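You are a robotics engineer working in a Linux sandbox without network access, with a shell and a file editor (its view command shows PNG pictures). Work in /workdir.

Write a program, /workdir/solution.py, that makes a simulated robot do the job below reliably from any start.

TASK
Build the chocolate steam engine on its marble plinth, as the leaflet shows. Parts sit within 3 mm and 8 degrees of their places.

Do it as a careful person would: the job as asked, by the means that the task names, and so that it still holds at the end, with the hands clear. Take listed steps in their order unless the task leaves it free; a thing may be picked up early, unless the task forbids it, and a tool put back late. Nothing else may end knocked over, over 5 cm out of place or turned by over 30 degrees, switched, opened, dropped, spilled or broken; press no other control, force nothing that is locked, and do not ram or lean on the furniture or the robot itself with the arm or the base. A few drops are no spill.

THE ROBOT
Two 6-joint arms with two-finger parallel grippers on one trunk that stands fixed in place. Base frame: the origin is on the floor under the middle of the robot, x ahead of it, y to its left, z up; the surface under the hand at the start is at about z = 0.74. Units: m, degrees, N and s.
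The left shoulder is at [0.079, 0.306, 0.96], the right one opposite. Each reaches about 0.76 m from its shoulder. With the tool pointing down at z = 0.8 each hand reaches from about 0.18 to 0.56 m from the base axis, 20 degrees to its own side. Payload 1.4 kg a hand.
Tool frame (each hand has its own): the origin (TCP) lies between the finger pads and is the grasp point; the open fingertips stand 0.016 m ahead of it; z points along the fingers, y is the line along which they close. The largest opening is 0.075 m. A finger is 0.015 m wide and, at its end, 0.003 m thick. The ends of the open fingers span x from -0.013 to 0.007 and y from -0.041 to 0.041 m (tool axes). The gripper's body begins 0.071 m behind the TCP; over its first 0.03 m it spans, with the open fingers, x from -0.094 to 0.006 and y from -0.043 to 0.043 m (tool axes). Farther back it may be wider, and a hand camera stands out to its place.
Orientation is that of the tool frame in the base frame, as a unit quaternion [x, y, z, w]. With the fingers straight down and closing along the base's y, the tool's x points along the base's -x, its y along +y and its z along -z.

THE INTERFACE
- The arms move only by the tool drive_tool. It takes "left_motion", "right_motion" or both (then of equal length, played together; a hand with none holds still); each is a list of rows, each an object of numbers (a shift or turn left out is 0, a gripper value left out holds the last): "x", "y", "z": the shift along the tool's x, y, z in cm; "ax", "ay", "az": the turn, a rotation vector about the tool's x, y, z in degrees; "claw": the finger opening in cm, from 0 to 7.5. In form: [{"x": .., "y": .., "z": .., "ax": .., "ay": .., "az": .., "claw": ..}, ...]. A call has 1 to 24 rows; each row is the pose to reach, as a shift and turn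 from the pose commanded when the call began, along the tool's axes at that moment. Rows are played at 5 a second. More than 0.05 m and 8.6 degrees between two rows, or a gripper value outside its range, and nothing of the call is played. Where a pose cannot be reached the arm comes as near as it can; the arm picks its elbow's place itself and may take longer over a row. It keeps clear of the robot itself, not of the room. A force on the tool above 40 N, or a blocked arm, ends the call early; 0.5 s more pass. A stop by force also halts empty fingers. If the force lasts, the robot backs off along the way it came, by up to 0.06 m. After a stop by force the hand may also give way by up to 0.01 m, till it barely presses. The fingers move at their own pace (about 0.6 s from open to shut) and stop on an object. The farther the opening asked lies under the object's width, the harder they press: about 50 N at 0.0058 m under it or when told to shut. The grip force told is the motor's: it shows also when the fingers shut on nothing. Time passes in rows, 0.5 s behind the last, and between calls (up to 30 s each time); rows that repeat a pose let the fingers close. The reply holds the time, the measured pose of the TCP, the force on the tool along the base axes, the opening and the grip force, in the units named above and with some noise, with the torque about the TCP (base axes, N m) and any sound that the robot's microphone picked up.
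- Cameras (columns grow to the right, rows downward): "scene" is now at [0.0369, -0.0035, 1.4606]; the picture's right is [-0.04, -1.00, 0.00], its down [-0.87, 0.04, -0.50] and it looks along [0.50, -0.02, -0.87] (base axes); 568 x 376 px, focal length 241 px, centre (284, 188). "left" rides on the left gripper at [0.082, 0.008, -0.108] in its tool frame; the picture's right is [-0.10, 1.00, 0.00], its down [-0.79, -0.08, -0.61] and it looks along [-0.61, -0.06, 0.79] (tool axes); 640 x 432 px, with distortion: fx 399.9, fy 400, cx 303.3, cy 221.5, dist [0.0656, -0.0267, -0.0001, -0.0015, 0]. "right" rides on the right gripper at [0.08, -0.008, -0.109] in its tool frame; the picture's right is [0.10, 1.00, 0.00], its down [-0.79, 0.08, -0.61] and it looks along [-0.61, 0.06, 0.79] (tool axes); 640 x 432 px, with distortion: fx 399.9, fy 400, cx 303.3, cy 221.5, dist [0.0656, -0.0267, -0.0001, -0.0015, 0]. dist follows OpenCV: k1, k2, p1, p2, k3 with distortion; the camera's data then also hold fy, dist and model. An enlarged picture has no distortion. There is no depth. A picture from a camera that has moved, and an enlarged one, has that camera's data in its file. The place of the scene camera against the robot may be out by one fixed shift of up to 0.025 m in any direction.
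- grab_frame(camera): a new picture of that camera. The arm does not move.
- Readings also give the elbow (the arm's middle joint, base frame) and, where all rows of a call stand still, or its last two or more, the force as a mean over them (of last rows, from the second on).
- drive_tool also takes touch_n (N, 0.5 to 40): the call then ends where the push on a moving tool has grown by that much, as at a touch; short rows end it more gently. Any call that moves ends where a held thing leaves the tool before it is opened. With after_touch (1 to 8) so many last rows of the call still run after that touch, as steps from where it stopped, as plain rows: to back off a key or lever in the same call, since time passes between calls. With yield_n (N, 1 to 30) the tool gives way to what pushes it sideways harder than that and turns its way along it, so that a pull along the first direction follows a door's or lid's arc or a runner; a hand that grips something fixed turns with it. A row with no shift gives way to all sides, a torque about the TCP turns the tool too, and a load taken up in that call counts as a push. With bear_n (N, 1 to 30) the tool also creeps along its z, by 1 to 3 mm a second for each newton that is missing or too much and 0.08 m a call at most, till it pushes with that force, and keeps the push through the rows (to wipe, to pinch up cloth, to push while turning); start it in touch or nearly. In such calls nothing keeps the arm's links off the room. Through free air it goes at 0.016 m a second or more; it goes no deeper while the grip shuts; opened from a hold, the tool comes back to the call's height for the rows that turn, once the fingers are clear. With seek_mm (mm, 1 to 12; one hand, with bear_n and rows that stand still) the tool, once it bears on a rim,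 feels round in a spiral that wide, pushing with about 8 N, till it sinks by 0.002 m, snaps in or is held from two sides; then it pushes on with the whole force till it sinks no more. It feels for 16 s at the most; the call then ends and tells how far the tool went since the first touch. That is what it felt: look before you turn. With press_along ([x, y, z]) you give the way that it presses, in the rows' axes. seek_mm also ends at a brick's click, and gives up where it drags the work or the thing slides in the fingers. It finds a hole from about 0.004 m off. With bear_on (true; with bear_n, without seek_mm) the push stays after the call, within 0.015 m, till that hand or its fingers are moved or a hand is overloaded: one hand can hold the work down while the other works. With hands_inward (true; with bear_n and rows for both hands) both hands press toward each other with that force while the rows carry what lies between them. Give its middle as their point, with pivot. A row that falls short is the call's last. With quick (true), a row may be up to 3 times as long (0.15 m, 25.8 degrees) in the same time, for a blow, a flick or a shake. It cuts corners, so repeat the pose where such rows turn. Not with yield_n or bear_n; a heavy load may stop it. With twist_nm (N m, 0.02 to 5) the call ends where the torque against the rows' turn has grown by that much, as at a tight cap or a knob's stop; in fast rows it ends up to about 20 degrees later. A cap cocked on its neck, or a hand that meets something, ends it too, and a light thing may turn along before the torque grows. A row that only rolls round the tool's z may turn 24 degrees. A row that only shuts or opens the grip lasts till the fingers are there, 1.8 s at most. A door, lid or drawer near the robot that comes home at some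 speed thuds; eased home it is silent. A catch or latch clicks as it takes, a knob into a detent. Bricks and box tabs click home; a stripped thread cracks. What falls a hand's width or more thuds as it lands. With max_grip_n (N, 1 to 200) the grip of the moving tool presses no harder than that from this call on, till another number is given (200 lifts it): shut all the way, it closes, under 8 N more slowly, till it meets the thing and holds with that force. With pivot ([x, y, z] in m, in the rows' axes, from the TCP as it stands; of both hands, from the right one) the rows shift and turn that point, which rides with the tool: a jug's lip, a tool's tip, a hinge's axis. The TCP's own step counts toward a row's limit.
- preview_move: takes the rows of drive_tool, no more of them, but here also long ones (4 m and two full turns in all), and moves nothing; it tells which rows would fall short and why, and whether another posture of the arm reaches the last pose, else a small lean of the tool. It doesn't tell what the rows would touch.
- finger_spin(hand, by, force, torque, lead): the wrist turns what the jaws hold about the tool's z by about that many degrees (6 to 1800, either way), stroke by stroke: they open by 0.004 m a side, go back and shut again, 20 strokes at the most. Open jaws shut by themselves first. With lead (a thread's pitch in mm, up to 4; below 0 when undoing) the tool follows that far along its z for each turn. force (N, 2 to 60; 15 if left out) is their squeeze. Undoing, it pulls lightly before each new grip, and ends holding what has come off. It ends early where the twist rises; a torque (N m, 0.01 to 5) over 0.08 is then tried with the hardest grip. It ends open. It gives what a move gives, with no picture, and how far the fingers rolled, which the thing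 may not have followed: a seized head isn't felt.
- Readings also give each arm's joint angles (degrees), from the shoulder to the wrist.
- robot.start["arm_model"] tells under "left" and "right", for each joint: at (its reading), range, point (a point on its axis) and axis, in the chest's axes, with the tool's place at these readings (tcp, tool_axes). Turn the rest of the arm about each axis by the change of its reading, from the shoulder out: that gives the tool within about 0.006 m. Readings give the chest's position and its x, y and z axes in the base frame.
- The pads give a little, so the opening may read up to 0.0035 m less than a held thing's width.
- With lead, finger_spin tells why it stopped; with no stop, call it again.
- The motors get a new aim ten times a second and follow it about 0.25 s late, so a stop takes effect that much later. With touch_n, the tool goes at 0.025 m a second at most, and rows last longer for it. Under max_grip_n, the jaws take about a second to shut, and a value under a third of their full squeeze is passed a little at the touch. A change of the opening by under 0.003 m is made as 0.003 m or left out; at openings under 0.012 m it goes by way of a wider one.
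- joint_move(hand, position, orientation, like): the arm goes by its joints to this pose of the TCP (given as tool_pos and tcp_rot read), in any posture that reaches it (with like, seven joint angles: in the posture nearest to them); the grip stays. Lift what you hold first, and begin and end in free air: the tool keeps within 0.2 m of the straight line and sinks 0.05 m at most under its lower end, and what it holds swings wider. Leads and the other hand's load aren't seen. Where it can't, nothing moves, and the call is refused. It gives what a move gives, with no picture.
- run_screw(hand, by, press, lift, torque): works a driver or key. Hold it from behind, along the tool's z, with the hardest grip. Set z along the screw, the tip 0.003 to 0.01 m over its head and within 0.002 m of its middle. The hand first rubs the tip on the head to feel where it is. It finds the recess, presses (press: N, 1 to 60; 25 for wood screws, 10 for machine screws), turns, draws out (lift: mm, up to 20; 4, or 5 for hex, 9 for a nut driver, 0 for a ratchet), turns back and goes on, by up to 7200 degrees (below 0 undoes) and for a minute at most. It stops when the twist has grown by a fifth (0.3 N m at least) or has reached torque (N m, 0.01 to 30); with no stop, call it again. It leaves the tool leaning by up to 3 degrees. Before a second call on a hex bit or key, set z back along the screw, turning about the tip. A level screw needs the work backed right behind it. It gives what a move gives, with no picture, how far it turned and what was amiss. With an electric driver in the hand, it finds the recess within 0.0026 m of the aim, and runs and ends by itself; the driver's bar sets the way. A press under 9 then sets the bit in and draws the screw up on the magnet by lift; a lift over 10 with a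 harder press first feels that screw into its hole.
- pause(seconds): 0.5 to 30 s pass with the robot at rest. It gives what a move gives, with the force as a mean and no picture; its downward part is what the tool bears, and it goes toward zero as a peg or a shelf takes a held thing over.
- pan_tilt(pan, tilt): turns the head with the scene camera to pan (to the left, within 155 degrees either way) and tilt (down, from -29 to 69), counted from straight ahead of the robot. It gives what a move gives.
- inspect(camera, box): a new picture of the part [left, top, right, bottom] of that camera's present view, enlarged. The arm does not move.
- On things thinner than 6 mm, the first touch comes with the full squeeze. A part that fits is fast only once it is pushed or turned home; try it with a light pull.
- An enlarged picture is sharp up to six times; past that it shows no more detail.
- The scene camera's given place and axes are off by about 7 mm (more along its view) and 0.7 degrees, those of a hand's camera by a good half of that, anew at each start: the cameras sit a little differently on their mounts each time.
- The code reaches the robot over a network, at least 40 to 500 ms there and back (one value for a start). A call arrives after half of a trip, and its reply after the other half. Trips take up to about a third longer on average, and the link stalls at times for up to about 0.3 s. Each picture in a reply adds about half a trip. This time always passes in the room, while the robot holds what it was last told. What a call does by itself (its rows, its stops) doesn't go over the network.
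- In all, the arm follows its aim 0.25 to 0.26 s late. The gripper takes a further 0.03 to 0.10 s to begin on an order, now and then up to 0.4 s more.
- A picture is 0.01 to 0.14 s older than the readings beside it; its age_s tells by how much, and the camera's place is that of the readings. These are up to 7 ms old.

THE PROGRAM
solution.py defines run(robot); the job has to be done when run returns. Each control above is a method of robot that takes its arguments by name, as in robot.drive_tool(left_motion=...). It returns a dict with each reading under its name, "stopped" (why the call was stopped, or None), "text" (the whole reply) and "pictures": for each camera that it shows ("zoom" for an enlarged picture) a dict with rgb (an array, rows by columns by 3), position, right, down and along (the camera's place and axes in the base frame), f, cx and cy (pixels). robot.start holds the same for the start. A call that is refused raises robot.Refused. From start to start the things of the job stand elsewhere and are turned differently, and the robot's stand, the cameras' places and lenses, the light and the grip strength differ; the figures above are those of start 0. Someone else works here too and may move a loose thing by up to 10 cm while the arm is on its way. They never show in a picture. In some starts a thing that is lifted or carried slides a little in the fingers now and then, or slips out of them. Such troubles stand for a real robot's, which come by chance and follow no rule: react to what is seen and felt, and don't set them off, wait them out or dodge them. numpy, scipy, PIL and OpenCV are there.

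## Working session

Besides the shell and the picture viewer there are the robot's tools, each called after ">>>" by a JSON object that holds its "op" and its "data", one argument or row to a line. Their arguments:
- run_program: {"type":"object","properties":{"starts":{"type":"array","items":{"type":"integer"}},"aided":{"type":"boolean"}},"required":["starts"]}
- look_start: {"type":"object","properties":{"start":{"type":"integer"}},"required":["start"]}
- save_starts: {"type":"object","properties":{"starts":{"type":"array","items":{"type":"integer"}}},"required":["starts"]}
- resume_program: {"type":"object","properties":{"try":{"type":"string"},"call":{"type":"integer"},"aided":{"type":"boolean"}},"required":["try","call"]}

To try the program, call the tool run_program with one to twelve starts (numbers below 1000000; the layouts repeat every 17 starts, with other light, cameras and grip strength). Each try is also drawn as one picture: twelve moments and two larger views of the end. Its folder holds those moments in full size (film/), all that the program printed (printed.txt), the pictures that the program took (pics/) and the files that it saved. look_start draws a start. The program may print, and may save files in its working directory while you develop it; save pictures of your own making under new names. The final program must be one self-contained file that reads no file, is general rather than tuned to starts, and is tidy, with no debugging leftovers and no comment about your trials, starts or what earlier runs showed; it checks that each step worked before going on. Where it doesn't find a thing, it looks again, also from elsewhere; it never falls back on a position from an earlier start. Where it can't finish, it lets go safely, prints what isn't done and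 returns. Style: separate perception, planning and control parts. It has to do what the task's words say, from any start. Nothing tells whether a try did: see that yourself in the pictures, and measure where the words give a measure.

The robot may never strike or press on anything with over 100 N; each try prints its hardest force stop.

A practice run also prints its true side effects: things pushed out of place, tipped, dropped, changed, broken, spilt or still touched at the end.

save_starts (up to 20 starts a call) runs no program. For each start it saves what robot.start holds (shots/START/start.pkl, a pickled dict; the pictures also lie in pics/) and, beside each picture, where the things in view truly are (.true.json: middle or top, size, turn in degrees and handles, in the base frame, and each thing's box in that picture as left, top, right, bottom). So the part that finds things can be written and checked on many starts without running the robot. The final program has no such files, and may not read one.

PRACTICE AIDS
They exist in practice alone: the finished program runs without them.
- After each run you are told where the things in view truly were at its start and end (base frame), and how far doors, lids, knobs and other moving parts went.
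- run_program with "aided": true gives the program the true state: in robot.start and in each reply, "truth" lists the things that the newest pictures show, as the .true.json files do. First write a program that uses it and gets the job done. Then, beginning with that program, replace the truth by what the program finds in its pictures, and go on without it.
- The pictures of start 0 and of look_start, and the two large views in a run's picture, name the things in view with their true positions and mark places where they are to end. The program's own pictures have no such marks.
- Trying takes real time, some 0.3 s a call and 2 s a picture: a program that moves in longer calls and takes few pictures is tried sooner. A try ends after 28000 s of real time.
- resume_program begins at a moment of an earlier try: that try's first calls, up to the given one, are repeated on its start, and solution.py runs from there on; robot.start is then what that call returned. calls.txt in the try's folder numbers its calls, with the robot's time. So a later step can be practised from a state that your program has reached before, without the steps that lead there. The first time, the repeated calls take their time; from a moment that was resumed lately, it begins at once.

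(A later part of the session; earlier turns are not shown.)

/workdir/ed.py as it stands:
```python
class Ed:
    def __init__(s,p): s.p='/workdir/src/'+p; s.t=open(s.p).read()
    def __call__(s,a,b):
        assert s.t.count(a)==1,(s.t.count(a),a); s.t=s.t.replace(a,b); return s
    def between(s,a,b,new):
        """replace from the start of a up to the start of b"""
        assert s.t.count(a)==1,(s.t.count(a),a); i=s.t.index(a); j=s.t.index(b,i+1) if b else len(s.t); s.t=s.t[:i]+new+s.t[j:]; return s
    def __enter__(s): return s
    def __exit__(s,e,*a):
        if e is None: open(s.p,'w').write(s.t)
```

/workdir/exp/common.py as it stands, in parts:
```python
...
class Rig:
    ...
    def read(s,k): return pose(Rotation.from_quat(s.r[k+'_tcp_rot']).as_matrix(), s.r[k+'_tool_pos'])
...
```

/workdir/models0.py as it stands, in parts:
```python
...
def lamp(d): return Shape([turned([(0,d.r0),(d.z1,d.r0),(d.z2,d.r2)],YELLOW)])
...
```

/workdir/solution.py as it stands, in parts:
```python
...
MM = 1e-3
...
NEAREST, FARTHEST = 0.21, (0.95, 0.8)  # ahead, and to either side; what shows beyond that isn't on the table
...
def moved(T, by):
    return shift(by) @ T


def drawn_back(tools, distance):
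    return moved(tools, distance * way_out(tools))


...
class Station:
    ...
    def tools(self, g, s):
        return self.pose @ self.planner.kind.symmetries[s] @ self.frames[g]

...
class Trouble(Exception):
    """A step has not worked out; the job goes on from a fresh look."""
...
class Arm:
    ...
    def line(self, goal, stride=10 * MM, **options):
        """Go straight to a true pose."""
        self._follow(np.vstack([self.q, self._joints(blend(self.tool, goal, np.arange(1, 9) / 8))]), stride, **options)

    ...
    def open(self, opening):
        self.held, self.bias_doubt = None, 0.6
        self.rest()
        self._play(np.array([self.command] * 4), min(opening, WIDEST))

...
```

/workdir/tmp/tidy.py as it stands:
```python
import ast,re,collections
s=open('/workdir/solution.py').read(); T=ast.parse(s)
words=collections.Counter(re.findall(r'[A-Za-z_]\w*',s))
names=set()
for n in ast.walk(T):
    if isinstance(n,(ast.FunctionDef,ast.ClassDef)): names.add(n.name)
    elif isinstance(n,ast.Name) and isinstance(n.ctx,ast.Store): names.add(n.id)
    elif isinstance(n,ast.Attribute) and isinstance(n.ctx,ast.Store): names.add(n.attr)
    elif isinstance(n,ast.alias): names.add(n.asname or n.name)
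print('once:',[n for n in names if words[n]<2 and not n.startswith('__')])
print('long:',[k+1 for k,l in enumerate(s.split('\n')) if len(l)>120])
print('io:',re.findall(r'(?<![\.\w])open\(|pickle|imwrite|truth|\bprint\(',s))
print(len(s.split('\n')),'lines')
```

```bash
cd /workdir && cat src/60_grasping.py
```

```text
# ======================================================================================
# Planning: grasps, and chains of them from where a part lies to its seat
# ======================================================================================

HOVER, LIFT, MOST_DROP, ROLLING_ROOM = 45 * MM, 35 * MM, 6 * MM, 210 * MM
SPARE_TO_TAKE, SPARE_TO_LEAVE = 10 * MM, 5 * MM
WIDEST, PAD = 75 * MM, 8 * MM * Z
JAW_STEP, JAW_LEAD, MOST_SQUEEZE = 3 * MM, 1.35 * MM, 2.2 * MM
PAD_DEPTHS = (13, 0.6), (9, 0.2), (4, 0.0), (-2, 0.0)  # where the pads press, in mm ahead of the TCP, and the cost
REGRASP_COST, FAILURE_COST, BLIND_COST = 4.0, 3.0, 3.5
TO_CAMERA = nominal_mount("left")[:3, 3] * (1, 0, 1)
LINE_OF_SIGHT = np.column_stack([np.linspace(0.2, 0.85, 14)[:, None] * TO_CAMERA, np.zeros(14)])


def clearance(poses, balls, bodies, far, table=True):
    """For each pose, the least distance (at most far) of the balls that ride on it from the bodies and the table."""
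    points = apply(poses, balls[:, :3])
    room = np.minimum(points[..., 2] - TABLE_Z - balls[:, 3] if table else np.full(points.shape[:-1], far), far)
    limit = np.broadcast_to(far + balls[:, 3], room.shape).ravel()
    flat = points.reshape(-1, 3)
    low, high = flat.min(0) - limit.max(), flat.max(0) + limit.max()
    for body in bodies:
        corners = body.corners
        if (corners.max(0) > low).all() and (corners.min(0) < high).all():
            distance = body.shape.distance(apply(inv(body.pose), flat), limit)
            room = np.minimum(room, distance.reshape(room.shape) - balls[:, 3])
    return room.min(-1)


def part_balls(shape):
    points = shape.surface_points(max(5 * MM, shape.radius / 9))
    return np.column_stack([points, np.zeros(len(points))])


def way_out(tools):
    """The direction in which open fingers come to a part and leave it."""
    return unit(Z - tools[..., :3, 2])


def moved(T, by):
    return shift(by) @ T


def drawn_back(tools, distance):
    return moved(tools, distance * way_out(tools))


@dataclass(eq=False)
class Grasp:
    """The tool's pose in the part's frame; risk is the cost of its coming off if that pose is missed.

    askew is how the part turns, in the tool frame, as the fingers close.
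    """
    tool: np.ndarray
    width: float
    cost: float = 0.0
    risk: float = 0.0
    askew: np.ndarray = field(default_factory=lambda: np.eye(4))
    spare: float = SPARE_TO_TAKE

    @property
    def opening(self):
        """The jaws shut in steps; from this opening one of them ends just far enough into a soft part to hold it."""
        return min(self.width + JAW_LEAD + JAW_STEP * round((self.spare - JAW_LEAD) / JAW_STEP), WIDEST)


def overlap(shape, point, axis, width, tools):
    """By how much each of these tool poses may be missed before a pad is off the face that it is to press."""
    ways = turns_about(Y, 24)[:, :3, 2].T
    pad = np.array([(x, 0, z) for z, *ends in FINGER[:5, :3] for x in ends]) * MM
    margins = []
    for side in BOTH:
        contact = point + side * axis * width / 2
        apart = {p: np.maximum(p.low - contact, contact - p.high).max(initial=0) for p in shape.pieces}
        pieces = [p for p in apart if apart[p] < min(apart.values()) + 8 * MM]
        heights = [side * (piece.corners - contact) @ axis for piece in pieces]
        face = np.vstack([piece.corners[height > -0.7 * MM] for piece, height in zip(pieces, heights)])
        margins.append((pad @ ways).max(0) - (apply(inv(tools), face) @ ways).min(1))
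    return np.min(margins, (0, 2))


@functools.cache
def grasps_of(kind, step):
    """All ways, step apart, to pinch a part so that only the pads touch it."""
    grasps = []
    for point, axis, width, cost in kind.pinches:
        point, width, across = np.array(point) * MM, width * MM, unit(np.cross(axis, Z if abs(axis[2]) < 0.7 else Y))
        square = np.stack([across, axis, np.cross(across, axis)], 1)
        around = rot(np.arange(0, 2 * np.pi - 1e-6, step)[:, None] * axis) @ square
        for depth, shallow in PAD_DEPTHS:
            tools = pose(around, point) @ shift(np.array([0.3 * (13 - depth) - 1, 0, -depth]) * MM)
            tools = tools[clearance(tools, hand_balls(width), [Body(np.eye(4), kind.shape)], 1 * MM, False) > -0.8 * MM]
            if len(tools):
                risks = 3 * np.maximum(1 - overlap(kind.shape, point, axis, width, tools) / (12 * MM), 0) ** 2
                grasps += [Grasp(tool, width, cost + shallow, risk) for tool, risk in zip(tools, risks)]
    return grasps


def heights_above_table(tools, openings):
    """A quick estimate of how high the fingertips, and the hand's body with its camera, are."""
    up, height = tools[..., 2, :3], tools[..., 2, 3] - TABLE_Z
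    tips = np.array([(3.5, 0, 15.5), (-6, 0, 13), (-18, 0, 0), (6, 0, 12)]) * MM
    bulk = np.array([(x, s * y, z) for x, y, z in ((-95, 45, -62), (6, 45, -62), (98, 18, -110)) for s in BOTH]) * MM
    return height + (up @ tips.T).min(-1) - np.abs(up[..., 1]) * openings / 2, height + (up @ bulk.T).min(-1)


def stakes(T):
    """How much more a failed grasp counts where the part might be pushed out of reach."""
    out = min(np.linalg.norm((T[:3, 3] - base)[:2]) for base in ARM_BASE.values())
    return np.interp(out, (0.56, 0.68), (1, 6))


def hazard(risks, bulk_heights, room):
    """What may spoil the taking of a part: little overlap, the camera close to the table, the arm at its limits."""
    return risks + 1.5 * np.maximum(1 - bulk_heights / (12 * MM), 0) ** 2 + np.maximum(1 - room / (10 * DEG), 0) ** 2


def reaching_grasps(T, kind, models, most=400):
    """For a part at the edge of reach: the best pinches in fine steps, which may also come at it askew."""
    grasps = grasps_of(kind, 3 * DEG)
    turns = np.array([(a, 0, b) for a in range(-30, 31, 10) for b in range(-30, 31, 10) if np.hypot(a, b) < 33]) * DEG
    askew, angles = shift(PAD) @ pose(rot(turns)) @ shift(-PAD), np.linalg.norm(turns, axis=1)
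    square = T @ kind.symmetries[:, None] @ np.array([g.tool for g in grasps])
    outward = np.max([square[..., :3, 2] @ unit((T[:3, 3] - base) * (1, 1, 0)) for base in ARM_BASE.values()], 0)
    s, g = np.nonzero((square[..., 2, 2] < -0.1) & (outward > 0.3))
    tools = square[s, g, None] @ askew
    widths, costs, risks = np.array([(grasp.width, grasp.cost, grasp.risk) for grasp in grasps]).T[..., None]
    spares, risks = SPARE_TO_TAKE + 0.7 * np.minimum(widths, 40 * MM) * angles, risks + (angles / (25 * DEG)) ** 2
    tips, bulk = heights_above_table(tools, (widths + spares)[g])
    k, a = np.nonzero((tips > 1 * MM) & (bulk > 1 * MM))
    room = np.max([m.joints(tools[k, a], 1)[1] for m in models], 0)
    best = np.full(spares.shape, np.inf)
    np.minimum.at(best, (g[k], a), np.where(room > 2 * DEG, hazard(risks[g[k], a], bulk[k, a], room), np.inf))
    chosen = np.argsort(stakes(T) * best + costs, axis=None)[:min(most, np.isfinite(best).sum())]
    return [Grasp(grasps[k].tool, grasps[k].width, grasps[k].cost, risks[k, a], askew[a], spares[k, a])
            for k, a in zip(*np.unravel_index(chosen, best.shape))]


def crowding(room, wanted, least):
    return np.where(room > least, ((wanted - room) / (2.5 * MM)) ** 2, np.inf)


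class Station:
    """A pose at which the part is taken or left, with the cost of each arm, grasp and symmetry there.

    The costs begin as low estimates; check works out the real ones of those that matter.
    """

    def __init__(self, planner, T, fee=0.0, seat=None, source=False):
        self.planner, self.pose, self.fee, self.seat, self.source = planner, T, fee, seat, source
        self.frames = planner.taking if source else planner.holding
        self.openings = planner.openings if source else planner.widths + SPARE_TO_LEAVE
        self.least_height = -0.5 * MM if source or seat else -MOST_DROP
        self.cost = np.full((len(SIDES), len(self.frames), len(planner.kind.symmetries)), np.inf, np.float32)
        self.checked = np.zeros(self.cost.shape, bool)
        g, s = np.nonzero(self.frames[:, :3, 2] @ (T @ planner.kind.symmetries)[:, 2, :3].T < -0.15)
        high = np.minimum(*heights_above_table(self.tools(g, s), self.openings[g])) > self.least_height - 1 * MM
        g, s = g[high], s[high]
        tools = self.tools(g, s)
        for arm, model in enumerate(planner.models):
            q, room = inverse(model.side, moved(tools, -model.state[model.SHIFT]))
            fine = (room > -8 * DEG) & (np.abs(q[:, 4]) < 75 * DEG)
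            self.cost[arm, g[fine], s[fine]] = 0.9 * self.posture_costs(g, tools, q, room + 8 * DEG)[fine]
        self.best, self.batch = self.cost.min(-1), 12

    def onward(self):
        """The station at which a part that was left here is taken again."""
        return Station(self.planner, self.pose, source=True)

    def tools(self, g, s):
        return self.pose @ self.planner.kind.symmetries[s] @ self.frames[g]

    def posture_costs(self, g, tools, q, room):
        """Upright hands with room at all joints work best; over a seat the camera should see well what matters."""
        tilt = np.arccos(np.clip(-tools[:, 2, 2], -1, 1))
        cost = (tilt / (45 * DEG)) ** 2 + (q[:, 4] / (55 * DEG)) ** 4 + 2 * np.maximum(1 - room / (15 * DEG), 0) ** 2
        if self.source:
            bulk = heights_above_table(tools, self.openings[g])[1]
            return cost + stakes(self.pose) * hazard(self.planner.risks[g], bulk, room)
        if self.seat:
            low_camera = np.maximum(self.seat.steep - tools[:, 2, :3] @ unit(TO_CAMERA), 0)
            uncentred = np.cross(tools[:, :3, 1], self.pose[:3, :3] @ self.seat.tight)
            return cost + 15 * low_camera ** 2 + 8 * np.sum(uncentred ** 2, 1)
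        return cost

    def check(self, arm, priority):
        """Work out the real costs of the most promising unchecked choices of that arm."""
        order = np.where(self.checked[arm], np.inf, self.cost[arm] + priority[:, None])
        self.batch = min(2 * self.batch, 200)
        chosen = np.argsort(order, axis=None)[:self.batch]
        g, s = np.unravel_index(chosen[np.isfinite(order.ravel()[chosen])], order.shape)
        self.cost[arm, g, s] = np.maximum(self.real_costs(arm, g, self.tools(g, s)), self.cost[arm, g, s])
        self.checked[arm, g, s], self.best = True, self.cost.min(-1)

    def real_costs(self, arm, g, tools):
        """What it costs that arm to come to these tool poses with these grasps, and to go away again."""
        planner, way = self.planner, way_out(tools)
        sweep = np.stack([moved(tools, by) for by in (0 * way, 0.2 * HOVER * way, 0.5 * HOVER * way, HOVER * way,
                                                      0.4 * LIFT * Z, LIFT * Z)])
        q, room = planner.models[arm].joints(sweep[[0, 3, 5]], 1)
        cost = self.posture_costs(g, tools, q[0], room.min(0)) + FAILURE_COST * planner.failures_near(arm, tools) ** 2
        sight = clearance(tools, LINE_OF_SIGHT, planner.obstacles, 6 * MM, False)
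        cost += BLIND_COST * np.minimum(1 - sight / (6 * MM), 1)
        if self.seat:
            cost += np.maximum((STEADY_ELBOW - q[..., 2].min(0)) / (4.5 * DEG), 0) ** 2
        cost[(room.min(0) < 2 * DEG) | (np.abs(q[..., 4]).max(0) > 70 * DEG)] = np.inf
        sizes = np.round(np.column_stack([planner.widths[g], self.openings[g]]), 3)
        for width, opening in np.unique(sizes[np.isfinite(cost)], axis=0):
            these = np.flatnonzero((sizes == (width, opening)).all(1))
            shut, apart = hand_balls(width), hand_balls(opening)
            for poses, balls, bodies, wanted, least in (
                    (sweep[:1], apart, planner.boards, 3 * MM, self.least_height),
                    (sweep[[0, 4, 5]], shut, planner.obstacles, 5 * MM, planner.least_room),
                    (sweep[:4], apart, [Body(self.pose, planner.kind.shape)], 1.5 * MM, -0.6 * MM),
                    (sweep[:4], apart, planner.obstacles, 3 * MM, -2.5 * MM if self.seat else 0)):
                these = these[np.isfinite(cost[these])]
                if len(these):
                    room = clearance(poses[:, these], balls, bodies, wanted, bodies is planner.boards).min(0)
                    cost[these] += crowding(room, wanted, least)
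        return cost

    def choice(self, arm, g):
        """The best symmetry for that arm and grasp."""
        return int(self.cost[arm, g].argmin())


@dataclass(eq=False)
class Transfer:
    """One carry of a part: the arm, its grasp, the tool's pose to take it, and the part's pose where it is left."""
    side: str
    grasp: Grasp
    symmetry: np.ndarray
    goal: np.ndarray
    seat: Seat
    cost: float
    taking_cost: float

    def taking(self, thing):
        return thing.pose @ self.symmetry @ self.grasp.tool @ self.grasp.askew

    def grip(self, thing, tool):
        """The part's pose in the tool frame once the fingers, closing at that pose, have squared and centred it."""
        planned = self.symmetry @ self.grasp.tool
        found = inv(tool) @ thing.pose @ planned
        squared = shift(PAD) @ pose(turn_between(found[:3, 1], Y)) @ shift(-PAD) @ found
        return moved(squared, -squared[1, 3] * Y) @ inv(planned)


class TransferPlanner:
    """Finds the cheapest chain of carries, by way of free places on the table, and gives the first of them."""

    def __init__(self, scene, models, thing, seats, failures=(), favoured=None, regrasps=0):
        self.scene, self.models, self.thing, self.kind, self.seats = scene, models, thing, thing.kind, seats
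        self.boards = scene.boards
        self.obstacles = [t for t in scene.without(thing) if t.kind is not BOARD] + scene.bounds
        self.failures, self.regrasp_cost, self.least_room = failures, REGRASP_COST * (1 + regrasps), -0.3 * MM
        self.arm_fee = np.array([[0.0 if favoured in (None, side) else 0.4] for side in SIDES])
        corners, self.aloft = thing.corners, thing in scene.things and is_aloft(thing)
        self.sunk = max((floor_height(corners, self.boards) - corners[:, 2]).max(), 0) * Z

    def failures_near(self, arm, tools):
        """How often this arm has failed at nearly each of these poses."""
        gaps = [pose_gap(tools, T) for side, T in self.failures if side == SIDES[arm]]
        return sum((distance < 8 * MM) & (angle < 20 * DEG) for distance, angle in gaps)

    def _use(self, grasps):
        self.grasps = grasps
        self.holding = np.array([g.tool for g in grasps])
        self.taking = np.array([g.tool @ g.askew for g in grasps])
        self.widths, self.openings = np.transpose([(g.width, g.opening) for g in grasps])
        self.fees, self.risks = np.transpose([(g.cost, g.risk) for g in grasps])

    def _grasps(self, step):
        """Pinches that many degrees apart; on the engine, where room is scarce, also with the jaws barely open."""
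        grasps = grasps_of(self.kind, step * DEG)
        return grasps + [replace(g, cost=g.cost + 2, spare=SPARE_TO_LEAVE) for g in grasps if self.aloft]

    def _source(self):
        return Station(self, moved(self.thing.pose, self.sunk), source=True)

    def _seat_stations(self):
        return [Station(self, moved(self.scene.seat_pose(seat), height * MM * Z), (height / 5) ** 2, seat)
                for seat in self.seats for height in (0, *seat.slides)]

    def _table_stations(self, rests):
        """For each pose of rest and each region of the table, the place farthest from other things and the edge."""
        balls = part_balls(self.kind.shape)
        boards, others = self.boards, self.obstacles
        x, y = np.meshgrid(np.linspace(0.29, 0.62, 12), np.linspace(-0.5, 0.5, 36))
        places = np.stack([x, y, 0 * x + TABLE_Z], -1).reshape(6, 6, 3, 4, 3).swapaxes(1, 2).reshape(18, 24, 3)
        places[..., 2] = floor_height(places, boards)
        stations = []
        for rest in rests:
            poses = moved(rest, places)
            outline = apply(poses, self.kind.shape.centre + 1.3 * (balls[::3, :3] - self.kind.shape.centre))
            flat = (floor_height(outline, boards) == places[..., 2:]).all(-1) & (outline[..., 0].min(-1) > 0.23)
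            room = np.zeros(flat.shape)
            room[flat] = clearance(poses[flat], balls[::3], others, 50 * MM, False)
            fees = 2 * (1 - room / (50 * MM)) ** 2 + 0.5 * (places[..., 2] > TABLE_Z) + 2 * (rest[2, 2] < 0.9)
            fees += 1.5 * np.maximum((ROLLING_ROOM - places[..., 0] + NEAREST) / (130 * MM), 0) ** 2
            fees[room < 15 * MM] = np.inf
            stations += [Station(self, poses[region, k], fees[region, k] + self.regrasp_cost)
                         for region, k in enumerate(fees.argmin(1)) if np.isfinite(fees[region, k])]
        return stations

    def _cheapest(self, start, stations, direct):
        """The cheapest chain by the present costs, as (station, arm, grasp, cost of the rest of the chain by grasp)."""
        best = np.array([station.best for station in stations])
        fees = np.array([station.fee for station in stations])[:, None, None]
        final = np.array([direct or station.seat is not None for station in stations])
        again = np.array([station.best if last else station.onward.best for station, last in zip(stations, final)])
        leaving = [np.where(final[:, None, None], best + fees, np.inf)]
        for _ in range(0 if final.all() else 3):
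            onward = (again + self.fees + leaving[-1].min(0)).min((1, 2), keepdims=True)
            leaving.append(best + fees + np.where(final[:, None, None], 0, onward))
        chain, here, taking = [], None, start + self.arm_fee
        for options in reversed(leaving):
            total = taking + self.fees + options
            k, arm, g = np.unravel_index(total.argmin(), total.shape)
            chain.append((here, stations[k], arm, g, total[k, arm, g], (self.fees + options[k])[arm],
                          (self.fees + taking)[arm]))
            if final[k]:
                break
            here, taking = stations[k].onward, again[k]
        return chain

    def _solve(self, source, start, stations, direct=False, most=np.inf):
        """The first carry of the cheapest chain, which ends at a seat or, if direct, at any of the stations."""
        for _ in range(300):
            chain = self._cheapest(source.best if source else start, stations, direct)
            if not chain[0][4] < most:
                return None
            unchecked = [(station, arm, priority) for origin, goal, arm, g, _, after, before in chain
                         for station, priority in ((origin or source, after), (goal, before))
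                         if station and not station.checked[arm, g, station.choice(arm, g)]]
            if not unchecked:
                _, goal, arm, g, cost = chain[0][:5]
                symmetries = self.kind.symmetries
                return Transfer(SIDES[arm], self.grasps[g], symmetries[source.choice(arm, g) if source else 0],
                                goal.pose @ symmetries[goal.choice(arm, g)], goal.seat, float(cost),
                                float(source.best[arm, g]) if source else 0.0)
            for station, arm, priority in unchecked:
                station.check(arm, priority)
        return None

    def allows(self, transfer):
        """Whether the part, as it lies now, can still be taken as that carry has it."""
        self._use([transfer.grasp])
        tool = moved(transfer.taking(self.thing), self.sunk)
        return self._source().real_costs(SIDES.index(transfer.side), [0], tool[None])[0] < transfer.cost + 1

    def plan(self, in_hand=None):
        """The first carry, or None. in_hand is the (side, grasp) that already holds the part.

        A part that has no seat yet, or is in the hand and has no way to one, is to be left on the table.
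        """
        self.least_room = -1.5 * MM if in_hand else -0.3 * MM
        rests = list(self.kind.rests(self.kind.downs, 30 * DEG))
        stages = [(15, [], REGRASP_COST + 2), (15, rests[:1], 12), (5, rests[:1], 30), (15, rests, 25), (5, rests, 0)]
        plans = []
        for step, rests, good_enough in stages if self.seats else [(15, rests, 25)]:
            grasps = self._grasps(step)
            if in_hand:
                grasps = [in_hand[1]] + grasps
            elif (step < 15 or len(rests) > 1) and stakes(self.thing.pose) > 1:
                grasps = grasps + reaching_grasps(moved(self.thing.pose, self.sunk), self.kind, self.models)
            self._use(grasps)
            source = None if in_hand else self._source()
            start = np.full((len(SIDES), len(grasps)), np.inf)
            if in_hand:
                start[SIDES.index(in_hand[0]), 0] = 0
            stations = self._seat_stations() + (self._table_stations(np.concatenate(rests)) if rests else [])
            plans += filter(None, [self._solve(source, start, stations, direct=not self.seats)])
            if plans and min(p.cost for p in plans) < good_enough:
                break
        if in_hand and not plans:
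            return self._solve(None, start, stations, direct=True)
        return min(plans, key=lambda p: p.cost, default=None)

    def seating_cost(self, most):
        """The cost, but no more than most, of putting the part into its seat with the best of all grasps."""
        self._use(grasps_of(self.kind, 15 * DEG))
        transfer = self._solve(None, np.zeros((len(SIDES), len(self.grasps))), self._seat_stations(), most=most)
        return transfer.cost if transfer else most

    def plan_slide(self, poses, fees):
        """The best way to take hold of the thing and slide it to one of these poses, or None."""
        self._use(self._grasps(15))
        return self._solve(self._source(), None, [Station(self, T, fee) for T, fee in zip(poses, fees)], direct=True)

    def plan_shift(self, by):
        """The best way to take hold of a seated part and shift it a little, if may be along the fingers' closing.

        The hand keeps well away from the parts of later steps.
        """
        self.obstacles += [t.at(moved(t.pose, 4 * MM * way)) for t in self.scene.seated_after(self.thing)
                           for way in (X, -X, Y, -Y, Z)]
        self._use(self._grasps(5))
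        seat = replace(self.thing.seat, tight=0.6 * unit(by) @ self.thing.pose[:3, :3])
        return self._solve(self._source(), None, [Station(self, moved(self.thing.pose, by), seat=seat)], most=15)
```

```bash
cd /workdir && python3 - <<'E'
exec(open('/workdir/ed.py').read())
with Ed('64_sliding.py') as R:
    R("    return (tools[best], shares[length] * pull) if fine.any() else None",
      "    stays_on = (thing.corners + pull)[:, 0].min() > NEAREST + 80 * MM\n    return (tools[best], shares[length] * pull) if fine.any() and stays_on else None")
with Ed('80_task.py') as R:
    R("            arm.line(moved(arm.tool, 25 * MM * Z) if arm.held else drawn_back(arm.tool, 35 * MM))",
      "            with contextlib.suppress(Trouble):\n                arm.line(moved(arm.tool, 25 * MM * Z) if arm.held else drawn_back(arm.tool, 35 * MM))")
    R('''                raise Trouble(f"the {thing.kind.name} is out of reach")''','''                raise Trouble(f"no grasp serves for the {thing.kind.name} as it lies")''')
E
python3 build.py && python3 -c "exec(open('tmp/tidy.py').read())"; diff old/final_066.py solution.py; grep -n "NEAREST" src/*.py | head; cat tmp/off.py; cat brief.sh
```

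```text
once: []
long: []
io: ['open(', 'print(', 'print(', 'print(']
3191 lines
2193c2193,2194
<     return (tools[best], shares[length] * pull) if fine.any() else None
---
>     stays_on = (thing.corners + pull)[:, 0].min() > NEAREST + 80 * MM
>     return (tools[best], shares[length] * pull) if fine.any() and stays_on else None
2998c2999
<                 raise Trouble(f"the {thing.kind.name} is out of reach")
---
>                 raise Trouble(f"no grasp serves for the {thing.kind.name} as it lies")
3148c3149,3150
<             arm.line(moved(arm.tool, 25 * MM * Z) if arm.held else drawn_back(arm.tool, 35 * MM))
---
>             with contextlib.suppress(Trouble):
>                 arm.line(moved(arm.tool, 25 * MM * Z) if arm.held else drawn_back(arm.tool, 35 * MM))
src/54_finding.py:8:NEAREST, FARTHEST = 0.21, (0.95, 0.8)  # ahead, and to either side; what shows beyond that isn't on the table
src/54_finding.py:55:    top &= view.at_height(8.0 * np.indices(top.shape[::-1]).T + 4, TABLE_Z)[..., 0] > NEAREST
src/60_grasping.py:303:            fees += 1.5 * np.maximum((ROLLING_ROOM - places[..., 0] + NEAREST) / (130 * MM), 0) ** 2
src/64_sliding.py:47:    stays_on = (thing.corners + pull)[:, 0].min() > NEAREST + 80 * MM
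import numpy as np,sys
NOM=dict(w=[(-56.2,0),(-8.1,0),(56.2,0)],f=[(-4.1,0)],b=[(-34,0)],fu=[(-66.5,0)],st=[(-36.3,0)],sa=[(-7.1,0)],l=[(-93.7,0)],c=[(38.9,0)],r=[(38.9,0)],bu=[(79,0)],t=[(79,12.3),(79,-12.3)])
ORDER='w w w f b fu st sa l c r bu t t'.split()
for line in open('/workdir/tmp/truth.txt'):
    v=line.split()
    if not v: continue
    n=v[0]; v=np.array(v[1:],float); P,a=v[:2],np.radians(v[2]); pts=v[3:].reshape(-1,2)
    best=None
    for aa in np.r_[a+np.radians(np.linspace(-.5,.5,5)),a+np.pi+np.radians(np.linspace(-.5,.5,5))]:
        R=np.array([[np.cos(aa),np.sin(aa)],[-np.sin(aa),np.cos(aa)]])
        d=[min(np.linalg.norm(R@(p-P)-q) for q in NOM[k]) for k,p in zip(ORDER,pts)]
        s=sum(x*x for x in d[:3])+(1e6 if d[4]>20 else 0)
        if best is None or s<best[0]: best=(s,d)
    print(n,' '.join(f'{k}{x:.1f}' for k,x in zip(ORDER,best[1])))
#!/bin/bash
# brief.sh RUN [pattern]
for d in /workdir/runs/$1*; do echo "== $(basename $d)"; grep -E "${2:-TROUBLE|SEATED|LOWERED|PRESS|STOP|SOUND|CRASH|END|SURVEY}" $d/log.txt | cut -c1-${3:-150}; done
```

```bash
cd /workdir && cp solution.py old/final_071.py && cp -r src old/src_c20
```

```text
(no output)
```

>>> {"op": "run_program", "data": {
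  "starts": [171,172,173,174,175,176]
}}

```text
start 171: the program ran to its end; ended at 1480 s after 922 calls; force stops 0; side effects: none; picture: runs/071_start171/film.png
truly, at the start (base frame, m): marble track plinth middle [0.356, 0.115, 0.774], turned -1.0 degrees; chocolate wheelset middle [0.293, 0.236, 0.757], turned -53.0 degrees; chocolate wheelset middle [0.375, 0.222, 0.757], turned 154.0 degrees; chocolate wheelset middle [0.333, 0.342, 0.757], turned -168.0 degrees; chocolate footplate middle [0.521, 0.305, 0.755], turned 84.0 degrees; chocolate boiler middle [0.754, 0.358, 0.768], turned 57.0 degrees; chocolate funnel middle [0.657, -0.43, 0.758], turned -17.0 degrees; steam dome middle [0.719, -0.282, 0.751], turned 16.0 degrees; sand dome middle [0.611, -0.151, 0.754], turned -103.0 degrees; chocolate lamp middle [0.314, -0.147, 0.75], turned 13.0 degrees; chocolate cab middle [0.622, 0.036, 0.768], turned 172.0 degrees; cab roof middle [0.548, 0.478, 0.755], turned -106.0 degrees; coal bunker middle [0.402, -0.166, 0.756], turned -61.0 degrees; coal truffle middle [0.535, 0.114, 0.752], turned 116.0 degrees; coal truffle middle [0.36, -0.078, 0.752], turned -12.0 degrees; parts board middle [0.54, -0.231, 0.743], turned -92.0 degrees
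truly, at the end (base frame, m): marble track plinth middle [0.358, 0.109, 0.774], turned -15.0 degrees; chocolate wheelset middle [0.303, 0.123, 0.782], turned -15.0 degrees; chocolate wheelset middle [0.413, 0.094, 0.782], turned 164.0 degrees; chocolate wheelset middle [0.35, 0.11, 0.782], turned 165.0 degrees; chocolate footplate middle [0.355, 0.11, 0.81], turned -15.0 degrees; chocolate boiler middle [0.326, 0.117, 0.838], turned -15.0 degrees; chocolate funnel middle [0.295, 0.125, 0.876], turned 74.0 degrees; steam dome middle [0.324, 0.118, 0.869], turned 134.0 degrees; sand dome middle [0.352, 0.111, 0.866], turned -73.0 degrees; chocolate lamp middle [0.268, 0.133, 0.82], turned 46.0 degrees; chocolate cab middle [0.397, 0.098, 0.838], turned 164.0 degrees; cab roof middle [0.397, 0.097, 0.869], turned 164.0 degrees; coal bunker middle [0.435, 0.088, 0.822], turned 165.0 degrees; coal truffle middle [0.43, 0.077, 0.835], turned -11.0 degrees; coal truffle middle [0.436, 0.1, 0.835], turned 3.0 degrees
The engine is built.

start 172: the program ran to its end; ended at 1702 s after 1004 calls; force stops 0; side effects: none; picture: runs/071_start172/film.png
truly, at the start (base frame, m): marble track plinth middle [0.478, 0.095, 0.774], turned 92.0 degrees; chocolate wheelset middle [0.498, 0.376, 0.763], turned 31.0 degrees; chocolate wheelset middle [0.596, 0.446, 0.763], turned -179.0 degrees; chocolate wheelset middle [0.345, 0.466, 0.757], turned 163.0 degrees; chocolate footplate middle [0.76, 0.412, 0.754], turned -171.0 degrees; chocolate boiler middle [0.387, 0.284, 0.768], turned 93.0 degrees; chocolate funnel middle [0.531, -0.181, 0.764], turned -173.0 degrees; steam dome middle [0.535, -0.42, 0.751], turned -57.0 degrees; sand dome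 middle [0.493, -0.07, 0.754], turned 54.0 degrees; chocolate lamp middle [0.515, -0.328, 0.756], turned -120.0 degrees; chocolate cab middle [0.46, -0.153, 0.771], turned 115.0 degrees; cab roof middle [0.638, 0.517, 0.755], turned -94.0 degrees; coal bunker middle [0.753, -0.148, 0.756], turned -117.0 degrees; coal truffle middle [0.769, -0.295, 0.752], turned 161.0 degrees; coal truffle middle [0.646, -0.349, 0.749], turned 176.0 degrees; parts board middle [0.603, 0.398, 0.745], turned -90.0 degrees
truly, at the end (base frame, m): marble track plinth middle [0.478, 0.095, 0.774], turned 92.0 degrees; chocolate wheelset middle [0.476, 0.15, 0.782], turned -88.0 degrees; chocolate wheelset middle [0.478, 0.087, 0.782], turned 92.0 degrees; chocolate wheelset middle [0.48, 0.039, 0.782], turned 91.0 degrees; chocolate footplate middle [0.477, 0.092, 0.81], turned 92.0 degrees; chocolate boiler middle [0.478, 0.062, 0.838], turned 92.0 degrees; chocolate funnel middle [0.479, 0.03, 0.876], turned -157.0 degrees; steam dome middle [0.477, 0.06, 0.869], turned 110.0 degrees; sand dome middle [0.478, 0.09, 0.866], turned 12.0 degrees; chocolate lamp middle [0.481, 0.003, 0.82], turned -88.0 degrees; chocolate cab middle [0.476, 0.134, 0.838], turned 92.0 degrees; cab roof middle [0.477, 0.134, 0.869], turned -88.0 degrees; coal bunker middle [0.474, 0.174, 0.822], turned -89.0 degrees; coal truffle middle [0.486, 0.175, 0.835], turned 180.0 degrees; coal truffle middle [0.461, 0.172, 0.835], turned 156.0 degrees
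The engine is built.

start 173: the program ran to its end; ended at 1762 s after 983 calls; force stops 0; side effects: none; picture: runs/071_start173/film.png
truly, at the start (base frame, m): marble track plinth middle [0.401, 0.135, 0.774], turned 7.0 degrees; chocolate wheelset middle [0.489, 0.493, 0.763], turned 154.0 degrees; chocolate wheelset middle [0.485, 0.263, 0.76], turned 144.0 degrees; chocolate wheelset middle [0.684, 0.2, 0.757], turned -56.0 degrees; chocolate footplate middle [0.58, 0.399, 0.755], turned -90.0 degrees; chocolate boiler middle [0.687, 0.098, 0.768], turned 169.0 degrees; chocolate funnel middle [0.353, 0.023, 0.758], turned -106.0 degrees; steam dome middle [0.592, -0.097, 0.757], turned 77.0 degrees; sand dome middle [0.552, -0.016, 0.748], turned -136.0 degrees; chocolate cab middle [0.585, 0.085, 0.768], turned -46.0 degrees; cab roof middle [0.52, 0.577, 0.749], turned 123.0 degrees; coal bunker middle [0.492, -0.089, 0.756], turned -171.0 degrees; coal truffle middle [0.508, 0.018, 0.752], turned 10.0 degrees; coal truffle middle [0.555, -0.184, 0.758], turned -164.0 degrees; parts board middle [0.574, -0.225, 0.743], turned -78.0 degrees; parts board middle [0.58, 0.395, 0.745], turned -90.0 degrees
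truly, at the end (base frame, m): marble track plinth middle [0.401, 0.135, 0.774], turned 7.0 degrees; chocolate wheelset middle [0.393, 0.134, 0.782], turned -173.0 degrees; chocolate wheelset middle [0.457, 0.142, 0.782], turned -173.0 degrees; chocolate footplate middle [0.397, 0.135, 0.81], turned 7.0 degrees; chocolate boiler middle [0.366, 0.13, 0.838], turned 7.0 degrees; chocolate funnel middle [0.335, 0.126, 0.876], turned 47.0 degrees; steam dome middle [0.365, 0.13, 0.869], turned 105.0 degrees; sand dome middle [0.394, 0.134, 0.866], turned -65.0 degrees; chocolate lamp middle [0.308, 0.123, 0.82], turned -69.0 degrees; chocolate cab middle [0.439, 0.14, 0.838], turned 7.0 degrees; cab roof middle [0.439, 0.14, 0.869], turned 8.0 degrees; coal bunker middle [0.479, 0.144, 0.822], turned -173.0 degrees; coal truffle middle [0.478, 0.157, 0.835], turned -164.0 degrees; coal truffle middle [0.48, 0.132, 0.835], turned -23.0 degrees
The engine is built.

start 174: the program ran to its end; ended at 1926 s after 1173 calls; force stops 0; side effects: none; picture: runs/071_start174/film.png
truly, at the start (base frame, m): marble track plinth middle [0.641, 0.089, 0.774], turned 89.0 degrees; chocolate wheelset middle [0.499, 0.217, 0.757], turned 42.0 degrees; chocolate wheelset middle [0.537, 0.122, 0.757], turned -152.0 degrees; chocolate wheelset middle [0.328, 0.295, 0.757], turned -167.0 degrees; chocolate footplate middle [0.701, 0.398, 0.755], turned -15.0 degrees; chocolate boiler middle [0.35, 0.119, 0.768], turned -125.0 degrees; chocolate funnel middle [0.466, -0.253, 0.764], turned -95.0 degrees; steam dome middle [0.459, -0.152, 0.757], turned 118.0 degrees; sand dome middle [0.594, -0.092, 0.754], turned 176.0 degrees; chocolate lamp middle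 [0.418, -0.211, 0.75], turned 103.0 degrees; chocolate cab middle [0.514, -0.348, 0.774], turned 106.0 degrees; cab roof middle [0.66, 0.521, 0.755], turned 147.0 degrees; coal bunker middle [0.739, -0.251, 0.755], turned 114.0 degrees; coal truffle middle [0.499, 0.178, 0.752], turned -170.0 degrees; coal truffle middle [0.549, -0.253, 0.758], turned 42.0 degrees; parts board middle [0.591, 0.405, 0.745], turned -87.0 degrees
truly, at the end (base frame, m): marble track plinth middle [0.621, 0.07, 0.774], turned 65.0 degrees; chocolate wheelset middle [0.645, 0.121, 0.782], turned 65.0 degrees; chocolate wheelset middle [0.598, 0.019, 0.782], turned -116.0 degrees; chocolate wheelset middle [0.618, 0.063, 0.782], turned -115.0 degrees; chocolate footplate middle [0.619, 0.066, 0.81], turned 64.0 degrees; chocolate boiler middle [0.606, 0.039, 0.838], turned 64.0 degrees; chocolate funnel middle [0.592, 0.011, 0.876], turned -74.0 degrees; steam dome middle [0.605, 0.038, 0.869], turned 124.0 degrees; chocolate cab middle [0.638, 0.104, 0.838], turned 63.0 degrees; cab roof middle [0.638, 0.103, 0.869], turned 63.0 degrees; coal bunker middle [0.655, 0.14, 0.822], turned 64.0 degrees; coal truffle middle [0.643, 0.146, 0.835], turned 165.0 degrees; coal truffle middle [0.665, 0.134, 0.835], turned -59.0 degrees
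Trouble: the engine is not where it was.
The engine is built.

start 175: the program ran to its end; ended at 1388 s after 1000 calls; force stops 0; side effects: none; picture: runs/071_start175/film.png
truly, at the start (base frame, m): marble track plinth middle [0.497, -0.054, 0.774], turned -92.0 degrees; chocolate wheelset middle [0.337, 0.015, 0.757], turned -161.0 degrees; chocolate wheelset middle [0.417, 0.128, 0.76], turned -81.0 degrees; chocolate wheelset middle [0.36, 0.334, 0.763], turned -173.0 degrees; chocolate footplate middle [0.607, 0.436, 0.754], turned -8.0 degrees; chocolate boiler middle [0.639, 0.309, 0.772], turned 146.0 degrees; chocolate funnel middle [0.401, -0.391, 0.764], turned 41.0 degrees; steam dome middle [0.385, -0.052, 0.751], turned 143.0 degrees; sand dome middle [0.459, -0.256, 0.754], turned 17.0 degrees; chocolate lamp middle [0.528, -0.268, 0.756], turned -126.0 degrees; chocolate cab middle [0.637, -0.141, 0.768], turned -92.0 degrees; cab roof middle [0.613, 0.044, 0.749], turned -8.0 degrees; coal bunker middle [0.596, -0.353, 0.758], turned 33.0 degrees; coal truffle middle [0.54, -0.471, 0.758], turned -77.0 degrees; coal truffle middle [0.549, -0.525, 0.758], turned 173.0 degrees; parts board middle [0.469, -0.381, 0.743], turned -108.0 degrees
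truly, at the end (base frame, m): marble track plinth middle [0.497, -0.054, 0.774], turned -92.0 degrees; chocolate wheelset middle [0.494, -0.109, 0.782], turned -93.0 degrees; chocolate wheelset middle [0.5, 0.001, 0.782], turned -92.0 degrees; chocolate wheelset middle [0.497, -0.046, 0.782], turned 87.0 degrees; chocolate footplate middle [0.497, -0.05, 0.81], turned -92.0 degrees; chocolate boiler middle [0.498, -0.019, 0.838], turned -92.0 degrees; chocolate funnel middle [0.5, 0.013, 0.876], turned 40.0 degrees; steam dome middle [0.499, -0.017, 0.869], turned -144.0 degrees; sand dome middle [0.498, -0.046, 0.866], turned 46.0 degrees; chocolate cab middle [0.496, -0.092, 0.838], turned -92.0 degrees; cab roof middle [0.496, -0.093, 0.869], turned -92.0 degrees; coal bunker middle [0.495, -0.133, 0.822], turned 88.0 degrees; coal truffle middle [0.483, -0.132, 0.835], turned 119.0 degrees; coal truffle middle [0.507, -0.133, 0.835], turned -8.0 degrees
Trouble: the engine is not where it was.
The engine is built.

start 176: the program ran to its end; ended at 1920 s after 995 calls; force stops 0; side effects: none; picture: runs/071_start176/film.png
truly, at the start (base frame, m): marble track plinth middle [0.472, 0.061, 0.774], turned -6.0 degrees; chocolate wheelset middle [0.294, 0.486, 0.757], turned -156.0 degrees; chocolate wheelset middle [0.483, 0.19, 0.76], turned -170.0 degrees; chocolate wheelset middle [0.355, 0.205, 0.757], turned 105.0 degrees; chocolate footplate middle [0.53, 0.349, 0.755], turned -90.0 degrees; chocolate boiler middle [0.388, 0.337, 0.772], turned 110.0 degrees; chocolate funnel middle [0.623, -0.223, 0.764], turned -159.0 degrees; steam dome middle [0.427, -0.407, 0.751], turned 54.0 degrees; sand dome middle [0.448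, -0.354, 0.749], turned -169.0 degrees; chocolate lamp middle [0.415, -0.209, 0.756], turned 80.0 degrees; chocolate cab middle [0.549, -0.047, 0.773], turned -76.0 degrees; cab roof middle [0.717, 0.47, 0.749], turned -118.0 degrees; coal bunker middle [0.491, -0.258, 0.758], turned -164.0 degrees; coal truffle middle [0.521, -0.125, 0.758], turned -60.0 degrees; parts board middle [0.539, -0.193, 0.743], turned -85.0 degrees; parts board middle [0.53, 0.345, 0.745], turned -90.0 degrees
truly, at the end (base frame, m): marble track plinth middle [0.472, 0.061, 0.774], turned -6.0 degrees; chocolate wheelset middle [0.464, 0.062, 0.782], turned 174.0 degrees; chocolate wheelset middle [0.416, 0.067, 0.782], turned 173.0 degrees; chocolate wheelset middle [0.528, 0.055, 0.782], turned 174.0 degrees; chocolate footplate middle [0.467, 0.062, 0.81], turned -5.0 degrees; chocolate boiler middle [0.438, 0.064, 0.838], turned -4.0 degrees; chocolate funnel middle [0.405, 0.066, 0.876], turned 106.0 degrees; steam dome middle [0.435, 0.065, 0.869], turned 79.0 degrees; sand dome middle [0.464, 0.062, 0.866], turned -21.0 degrees; chocolate lamp middle [0.379, 0.069, 0.82], turned -104.0 degrees; chocolate cab middle [0.509, 0.058, 0.838], turned 175.0 degrees; cab roof middle [0.509, 0.057, 0.869], turned 175.0 degrees; coal bunker middle [0.549, 0.054, 0.822], turned -6.0 degrees; coal truffle middle [0.549, 0.067, 0.835], turned -140.0 degrees; coal truffle middle [0.548, 0.043, 0.835], turned 85.0 degrees
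The engine is built.
```

```bash
cd /workdir && cat > tmp/truth.txt <<'E'
171 358 109 -15 303 123 413 94 350 110 355 110 326 117 295 125 324 118 352 111 268 133 397 98 397 97 435 88 430 77 436 100
172 478 95 92 476 150 478 87 480 39 477 92 478 62 479 30 477 60 478 90 481 3 476 134 477 134 474 174 486 175 461 172
173 401 135 7 393 134 457 142 393 134 397 135 366 130 335 126 365 130 394 134 308 123 439 140 439 140 479 144 478 157 480 132
174 621 70 65 645 121 598 19 618 63 619 66 606 39 592 11 605 38 0 0 0 0 638 104 638 103 655 140 643 146 665 134
175 497 -54 -92 494 -109 500 1 497 -46 497 -50 498 -19 500 13 499 -17 498 -46 0 0 496 -92 496 -93 495 -133 483 -132 507 -133
176 472 61 -6 464 62 416 67 528 55 467 62 438 64 405 66 435 65 464 62 379 69 509 58 509 57 549 54 549 67 548 43
E
python3 tmp/off.py; cat tmp/lamp.py; ls runs/071_start174 runs/071_start174/film
```

```text
171 w0.7 w1.0 w1.1 f1.0 b1.1 fu1.6 st1.1 sa0.9 l0.6 c1.8 r2.5 bu1.1 t1.3 t1.7
172 w1.2 w0.3 w0.2 f1.6 b1.5 fu2.0 st2.6 sa2.1 l1.7 c0.7 r0.4 bu1.2 t1.7 t2.5
173 w0.0 w0.3 w0.0 f0.5 b1.5 fu0.6 st0.4 sa0.1 l0.2 c0.6 r0.6 bu1.0 t0.3 t1.2
174 w0.5 w0.5 w0.5 f0.4 b0.8 fu1.8 st1.3 sa621.3 l582.0 c1.5 r2.4 bu2.0 t0.9 t2.6
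175 w1.3 w1.3 w0.4 f0.2 b1.1 fu0.6 st0.8 sa1.1 l502.7 c1.1 r0.7 bu1.4 t1.8 t1.2
176 w0.1 w0.2 w0.2 f1.1 b0.7 fu2.4 st0.9 sa1.0 l2.2 c2.1 r1.7 bu2.2 t3.7 t3.1
import glob,re,cv2,numpy as np
out=[]
for r in RUNS:
    P=sorted(glob.glob(f'runs/{r}/pics/*_zoom.png'),key=lambda p:int(re.findall(r'(\d+)_zoom',p)[0]))[-LAST:]
    sc=[]
    for p in P:
        im=cv2.imread(p); h=cv2.cvtColor(im,cv2.COLOR_BGR2HSV)
        m=((h[...,0]>21)&(h[...,0]<32)&(h[...,1]>170)&(h[...,2]>110)).astype(np.uint8)
        sc.append(m.sum())
    row=[]
    for k in sorted(np.argsort(sc)[-4:]):
        im=cv2.resize(cv2.imread(P[k]),(400,270),interpolation=cv2.INTER_AREA)
        cv2.putText(im,r[-3:]+' '+re.findall(r'(\d+)_zoom',P[k])[0],(4,18),0,0.6,(0,255,255),2); row.append(im)
    out.append(np.hstack(row))
cv2.imwrite('tmp/b.png',np.vstack(out))
runs/071_start174:
calls.txt
film
film.png
pics
printed.txt
solution.py

runs/071_start174/film:
00_0s.png
01_58s.png
02_110s.png
03_182s.png
04_283s.png
05_440s.png
06_682s.png
07_897s.png
08_1114s.png
09_1300s.png
10_1601s.png
11_1926s.png
```

```bash
cd /workdir && python3 -c "RUNS=['071_start173','071_start174','071_start175','071_start176']; LAST=24; exec(open('tmp/lamp.py').read())"; grep -n "def best_place" -B2 -A22 src/56_scene.py; grep -n "def aside" -B12 -A12 src/56_scene.py; grep -n "^SEATS\|^STEPS" -B3 -A22 src/40_catalogue.py
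```

```text
65-        return under @ shift(np.array(seat.place) * MM)
66-
67:    def best_place(self, seat):
68-        """A seat's pose, shifted half way to its true place as far as it has play to spare."""
69-        T, spare = self.seat_pose(seat), np.subtract(seat.play, CLOSE_PLAY) * MM
70-        return T @ shift(np.clip((inv(T) @ self.true_place(seat))[:3, 3] / 2, -spare, spare))
71-
72-    def drift(self, thing):
73-        """The level shift by which a seated part is aside from its true place."""
74-        return (thing.pose - self.true_place(thing.seat))[:3, 3] * (1, 1, 0)
75-
76-    def aside(self, thing):
77-        """How far a seated part is aside from its place, on the plinth or on its own carrier, whichever is more."""
78-        return max(np.linalg.norm(self.drift(thing)), np.linalg.norm((thing.pose - self.seat_pose(thing.seat))[:2, 3]))
79-
80-    def reseat(self):
81-        """Keep the seated parts level in their seats, and within the play that these leave them."""
82-        for thing in filter(None, map(self.occupant, SEATS)):
83-            T, play = self.seat_pose(thing.seat), np.array(thing.seat.play) * MM
84-            R = thing.kind.nearest_twin(T, thing.pose)[:3, :3]
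85-            turn = np.clip(rotvec(thing.pose[:3, :3] @ R.T), -SEATED_TURN, SEATED_TURN)
86-            thing.pose = pose(rot(turn) @ R, apply(T, np.clip((inv(T) @ thing.pose)[:3, 3], -play, play)))
87-
88-    def ground(self):
89-        """Keep the round parts that stand on the table at its height: they are too small for their size to tell it."""
64-        under = carrier.kind.nearest_twin(self.true_place(carrier.seat), carrier.pose) if carrier.seat else carrier.pose
65-        return under @ shift(np.array(seat.place) * MM)
66-
67-    def best_place(self, seat):
68-        """A seat's pose, shifted half way to its true place as far as it has play to spare."""
69-        T, spare = self.seat_pose(seat), np.subtract(seat.play, CLOSE_PLAY) * MM
70-        return T @ shift(np.clip((inv(T) @ self.true_place(seat))[:3, 3] / 2, -spare, spare))
71-
72-    def drift(self, thing):
73-        """The level shift by which a seated part is aside from its true place."""
74-        return (thing.pose - self.true_place(thing.seat))[:3, 3] * (1, 1, 0)
75-
76:    def aside(self, thing):
77-        """How far a seated part is aside from its place, on the plinth or on its own carrier, whichever is more."""
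78-        return max(np.linalg.norm(self.drift(thing)), np.linalg.norm((thing.pose - self.seat_pose(thing.seat))[:2, 3]))
79-
80-    def reseat(self):
81-        """Keep the seated parts level in their seats, and within the play that these leave them."""
82-        for thing in filter(None, map(self.occupant, SEATS)):
83-            T, play = self.seat_pose(thing.seat), np.array(thing.seat.play) * MM
84-            R = thing.kind.nearest_twin(T, thing.pose)[:3, :3]
85-            turn = np.clip(rotvec(thing.pose[:3, :3] @ R.T), -SEATED_TURN, SEATED_TURN)
86-            thing.pose = pose(rot(turn) @ R, apply(T, np.clip((inv(T) @ thing.pose)[:3, 3], -play, play)))
87-
88-    def ground(self):
222-    steep: float = 0.55
223-
224-
225:STEPS = [[Seat(WHEELSET, PLINTH, (x, 0, 42), 20, tight=(0, 1, 0)) for x in AXLES],
226-         [Seat(FOOTPLATE, PLINTH, (-4.1, 0, 61), 8)],
227-         [Seat(BOILER, FOOTPLATE, (-29.85, 0, 8.9), 6.5)],
228-         [Seat(BUNKER, FOOTPLATE, (83.1, 0, 8.9), 6.5), Seat(CAB, FOOTPLATE, (43, 0, 8.9), 6.5)],
229-         [Seat(LAMP, FOOTPLATE, (-89.6, 0, 8.9), 9.1, (4, 7))]
230-         + [Seat(kind, BOILER, (x, 0, 48), 9, (5,)) for kind, x in zip((FUNNEL, STEAM_DOME, SAND_DOME), BOILER_PEGS)],
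231-         [Seat(TRUFFLE, BUNKER, (0, 12.3 * s, 13), 11, (3, 6, 9, 12, 15), (3, 1.2, 0.3), steep=0.8) for s in BOTH],
232-         [Seat(ROOF, CAB, (0, 0, 50.2), 6)]]
233:SEATS = [seat for step in STEPS for seat in step]
234-FIXTURES = [PLINTH, LEAFLET, BOARD, BOARD]
235-PARTS = sorted((seat.kind for seat in SEATS), key=lambda kind: -kind.shape.radius)
236-
237-
238-@dataclass(eq=False)
239-class Thing(Body):
240-    """A body of a known kind; seat is where it sits on the engine, if it does."""
241-    kind: Kind = None
242-    seat: Seat = None
243-
244-    def at(self, T, spread=None):
245-        return Thing(T, self.shape, spread, self.kind)
246-
247-
248-# Sections of a finger across the tool's z: z, least and greatest x, inner and outer face from the pad
249-FINGER = np.array([(16, -1, 4.4, 0, 2.9), (13, -6.9, 6, 0, 2.7), (0, -18.3, 6, 0, 5), (-10, -26.4, 6, 0.4, 6.7),
250-                   (-16, -31.4, 6, 0.7, 8.4), (-22, -36.1, 6, 0.9, 11.1), (-35, -52.4, 6, 2.8, 16.5),
251-                   (-46, -94, 6, 3, 26), (-62, -94, 6, 3.5, 28)])
252-CAMERA_MOUNTS = {"left": ((80, 7.8, -108.5), (-0.098, 0.995, 0), (-0.609, -0.0595, 0.791)),
253-                 "right": ((80, -7.8, -109.5), (0.098, 0.995, 0), (-0.609, 0.0595, 0.791))}
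254-
255-
```

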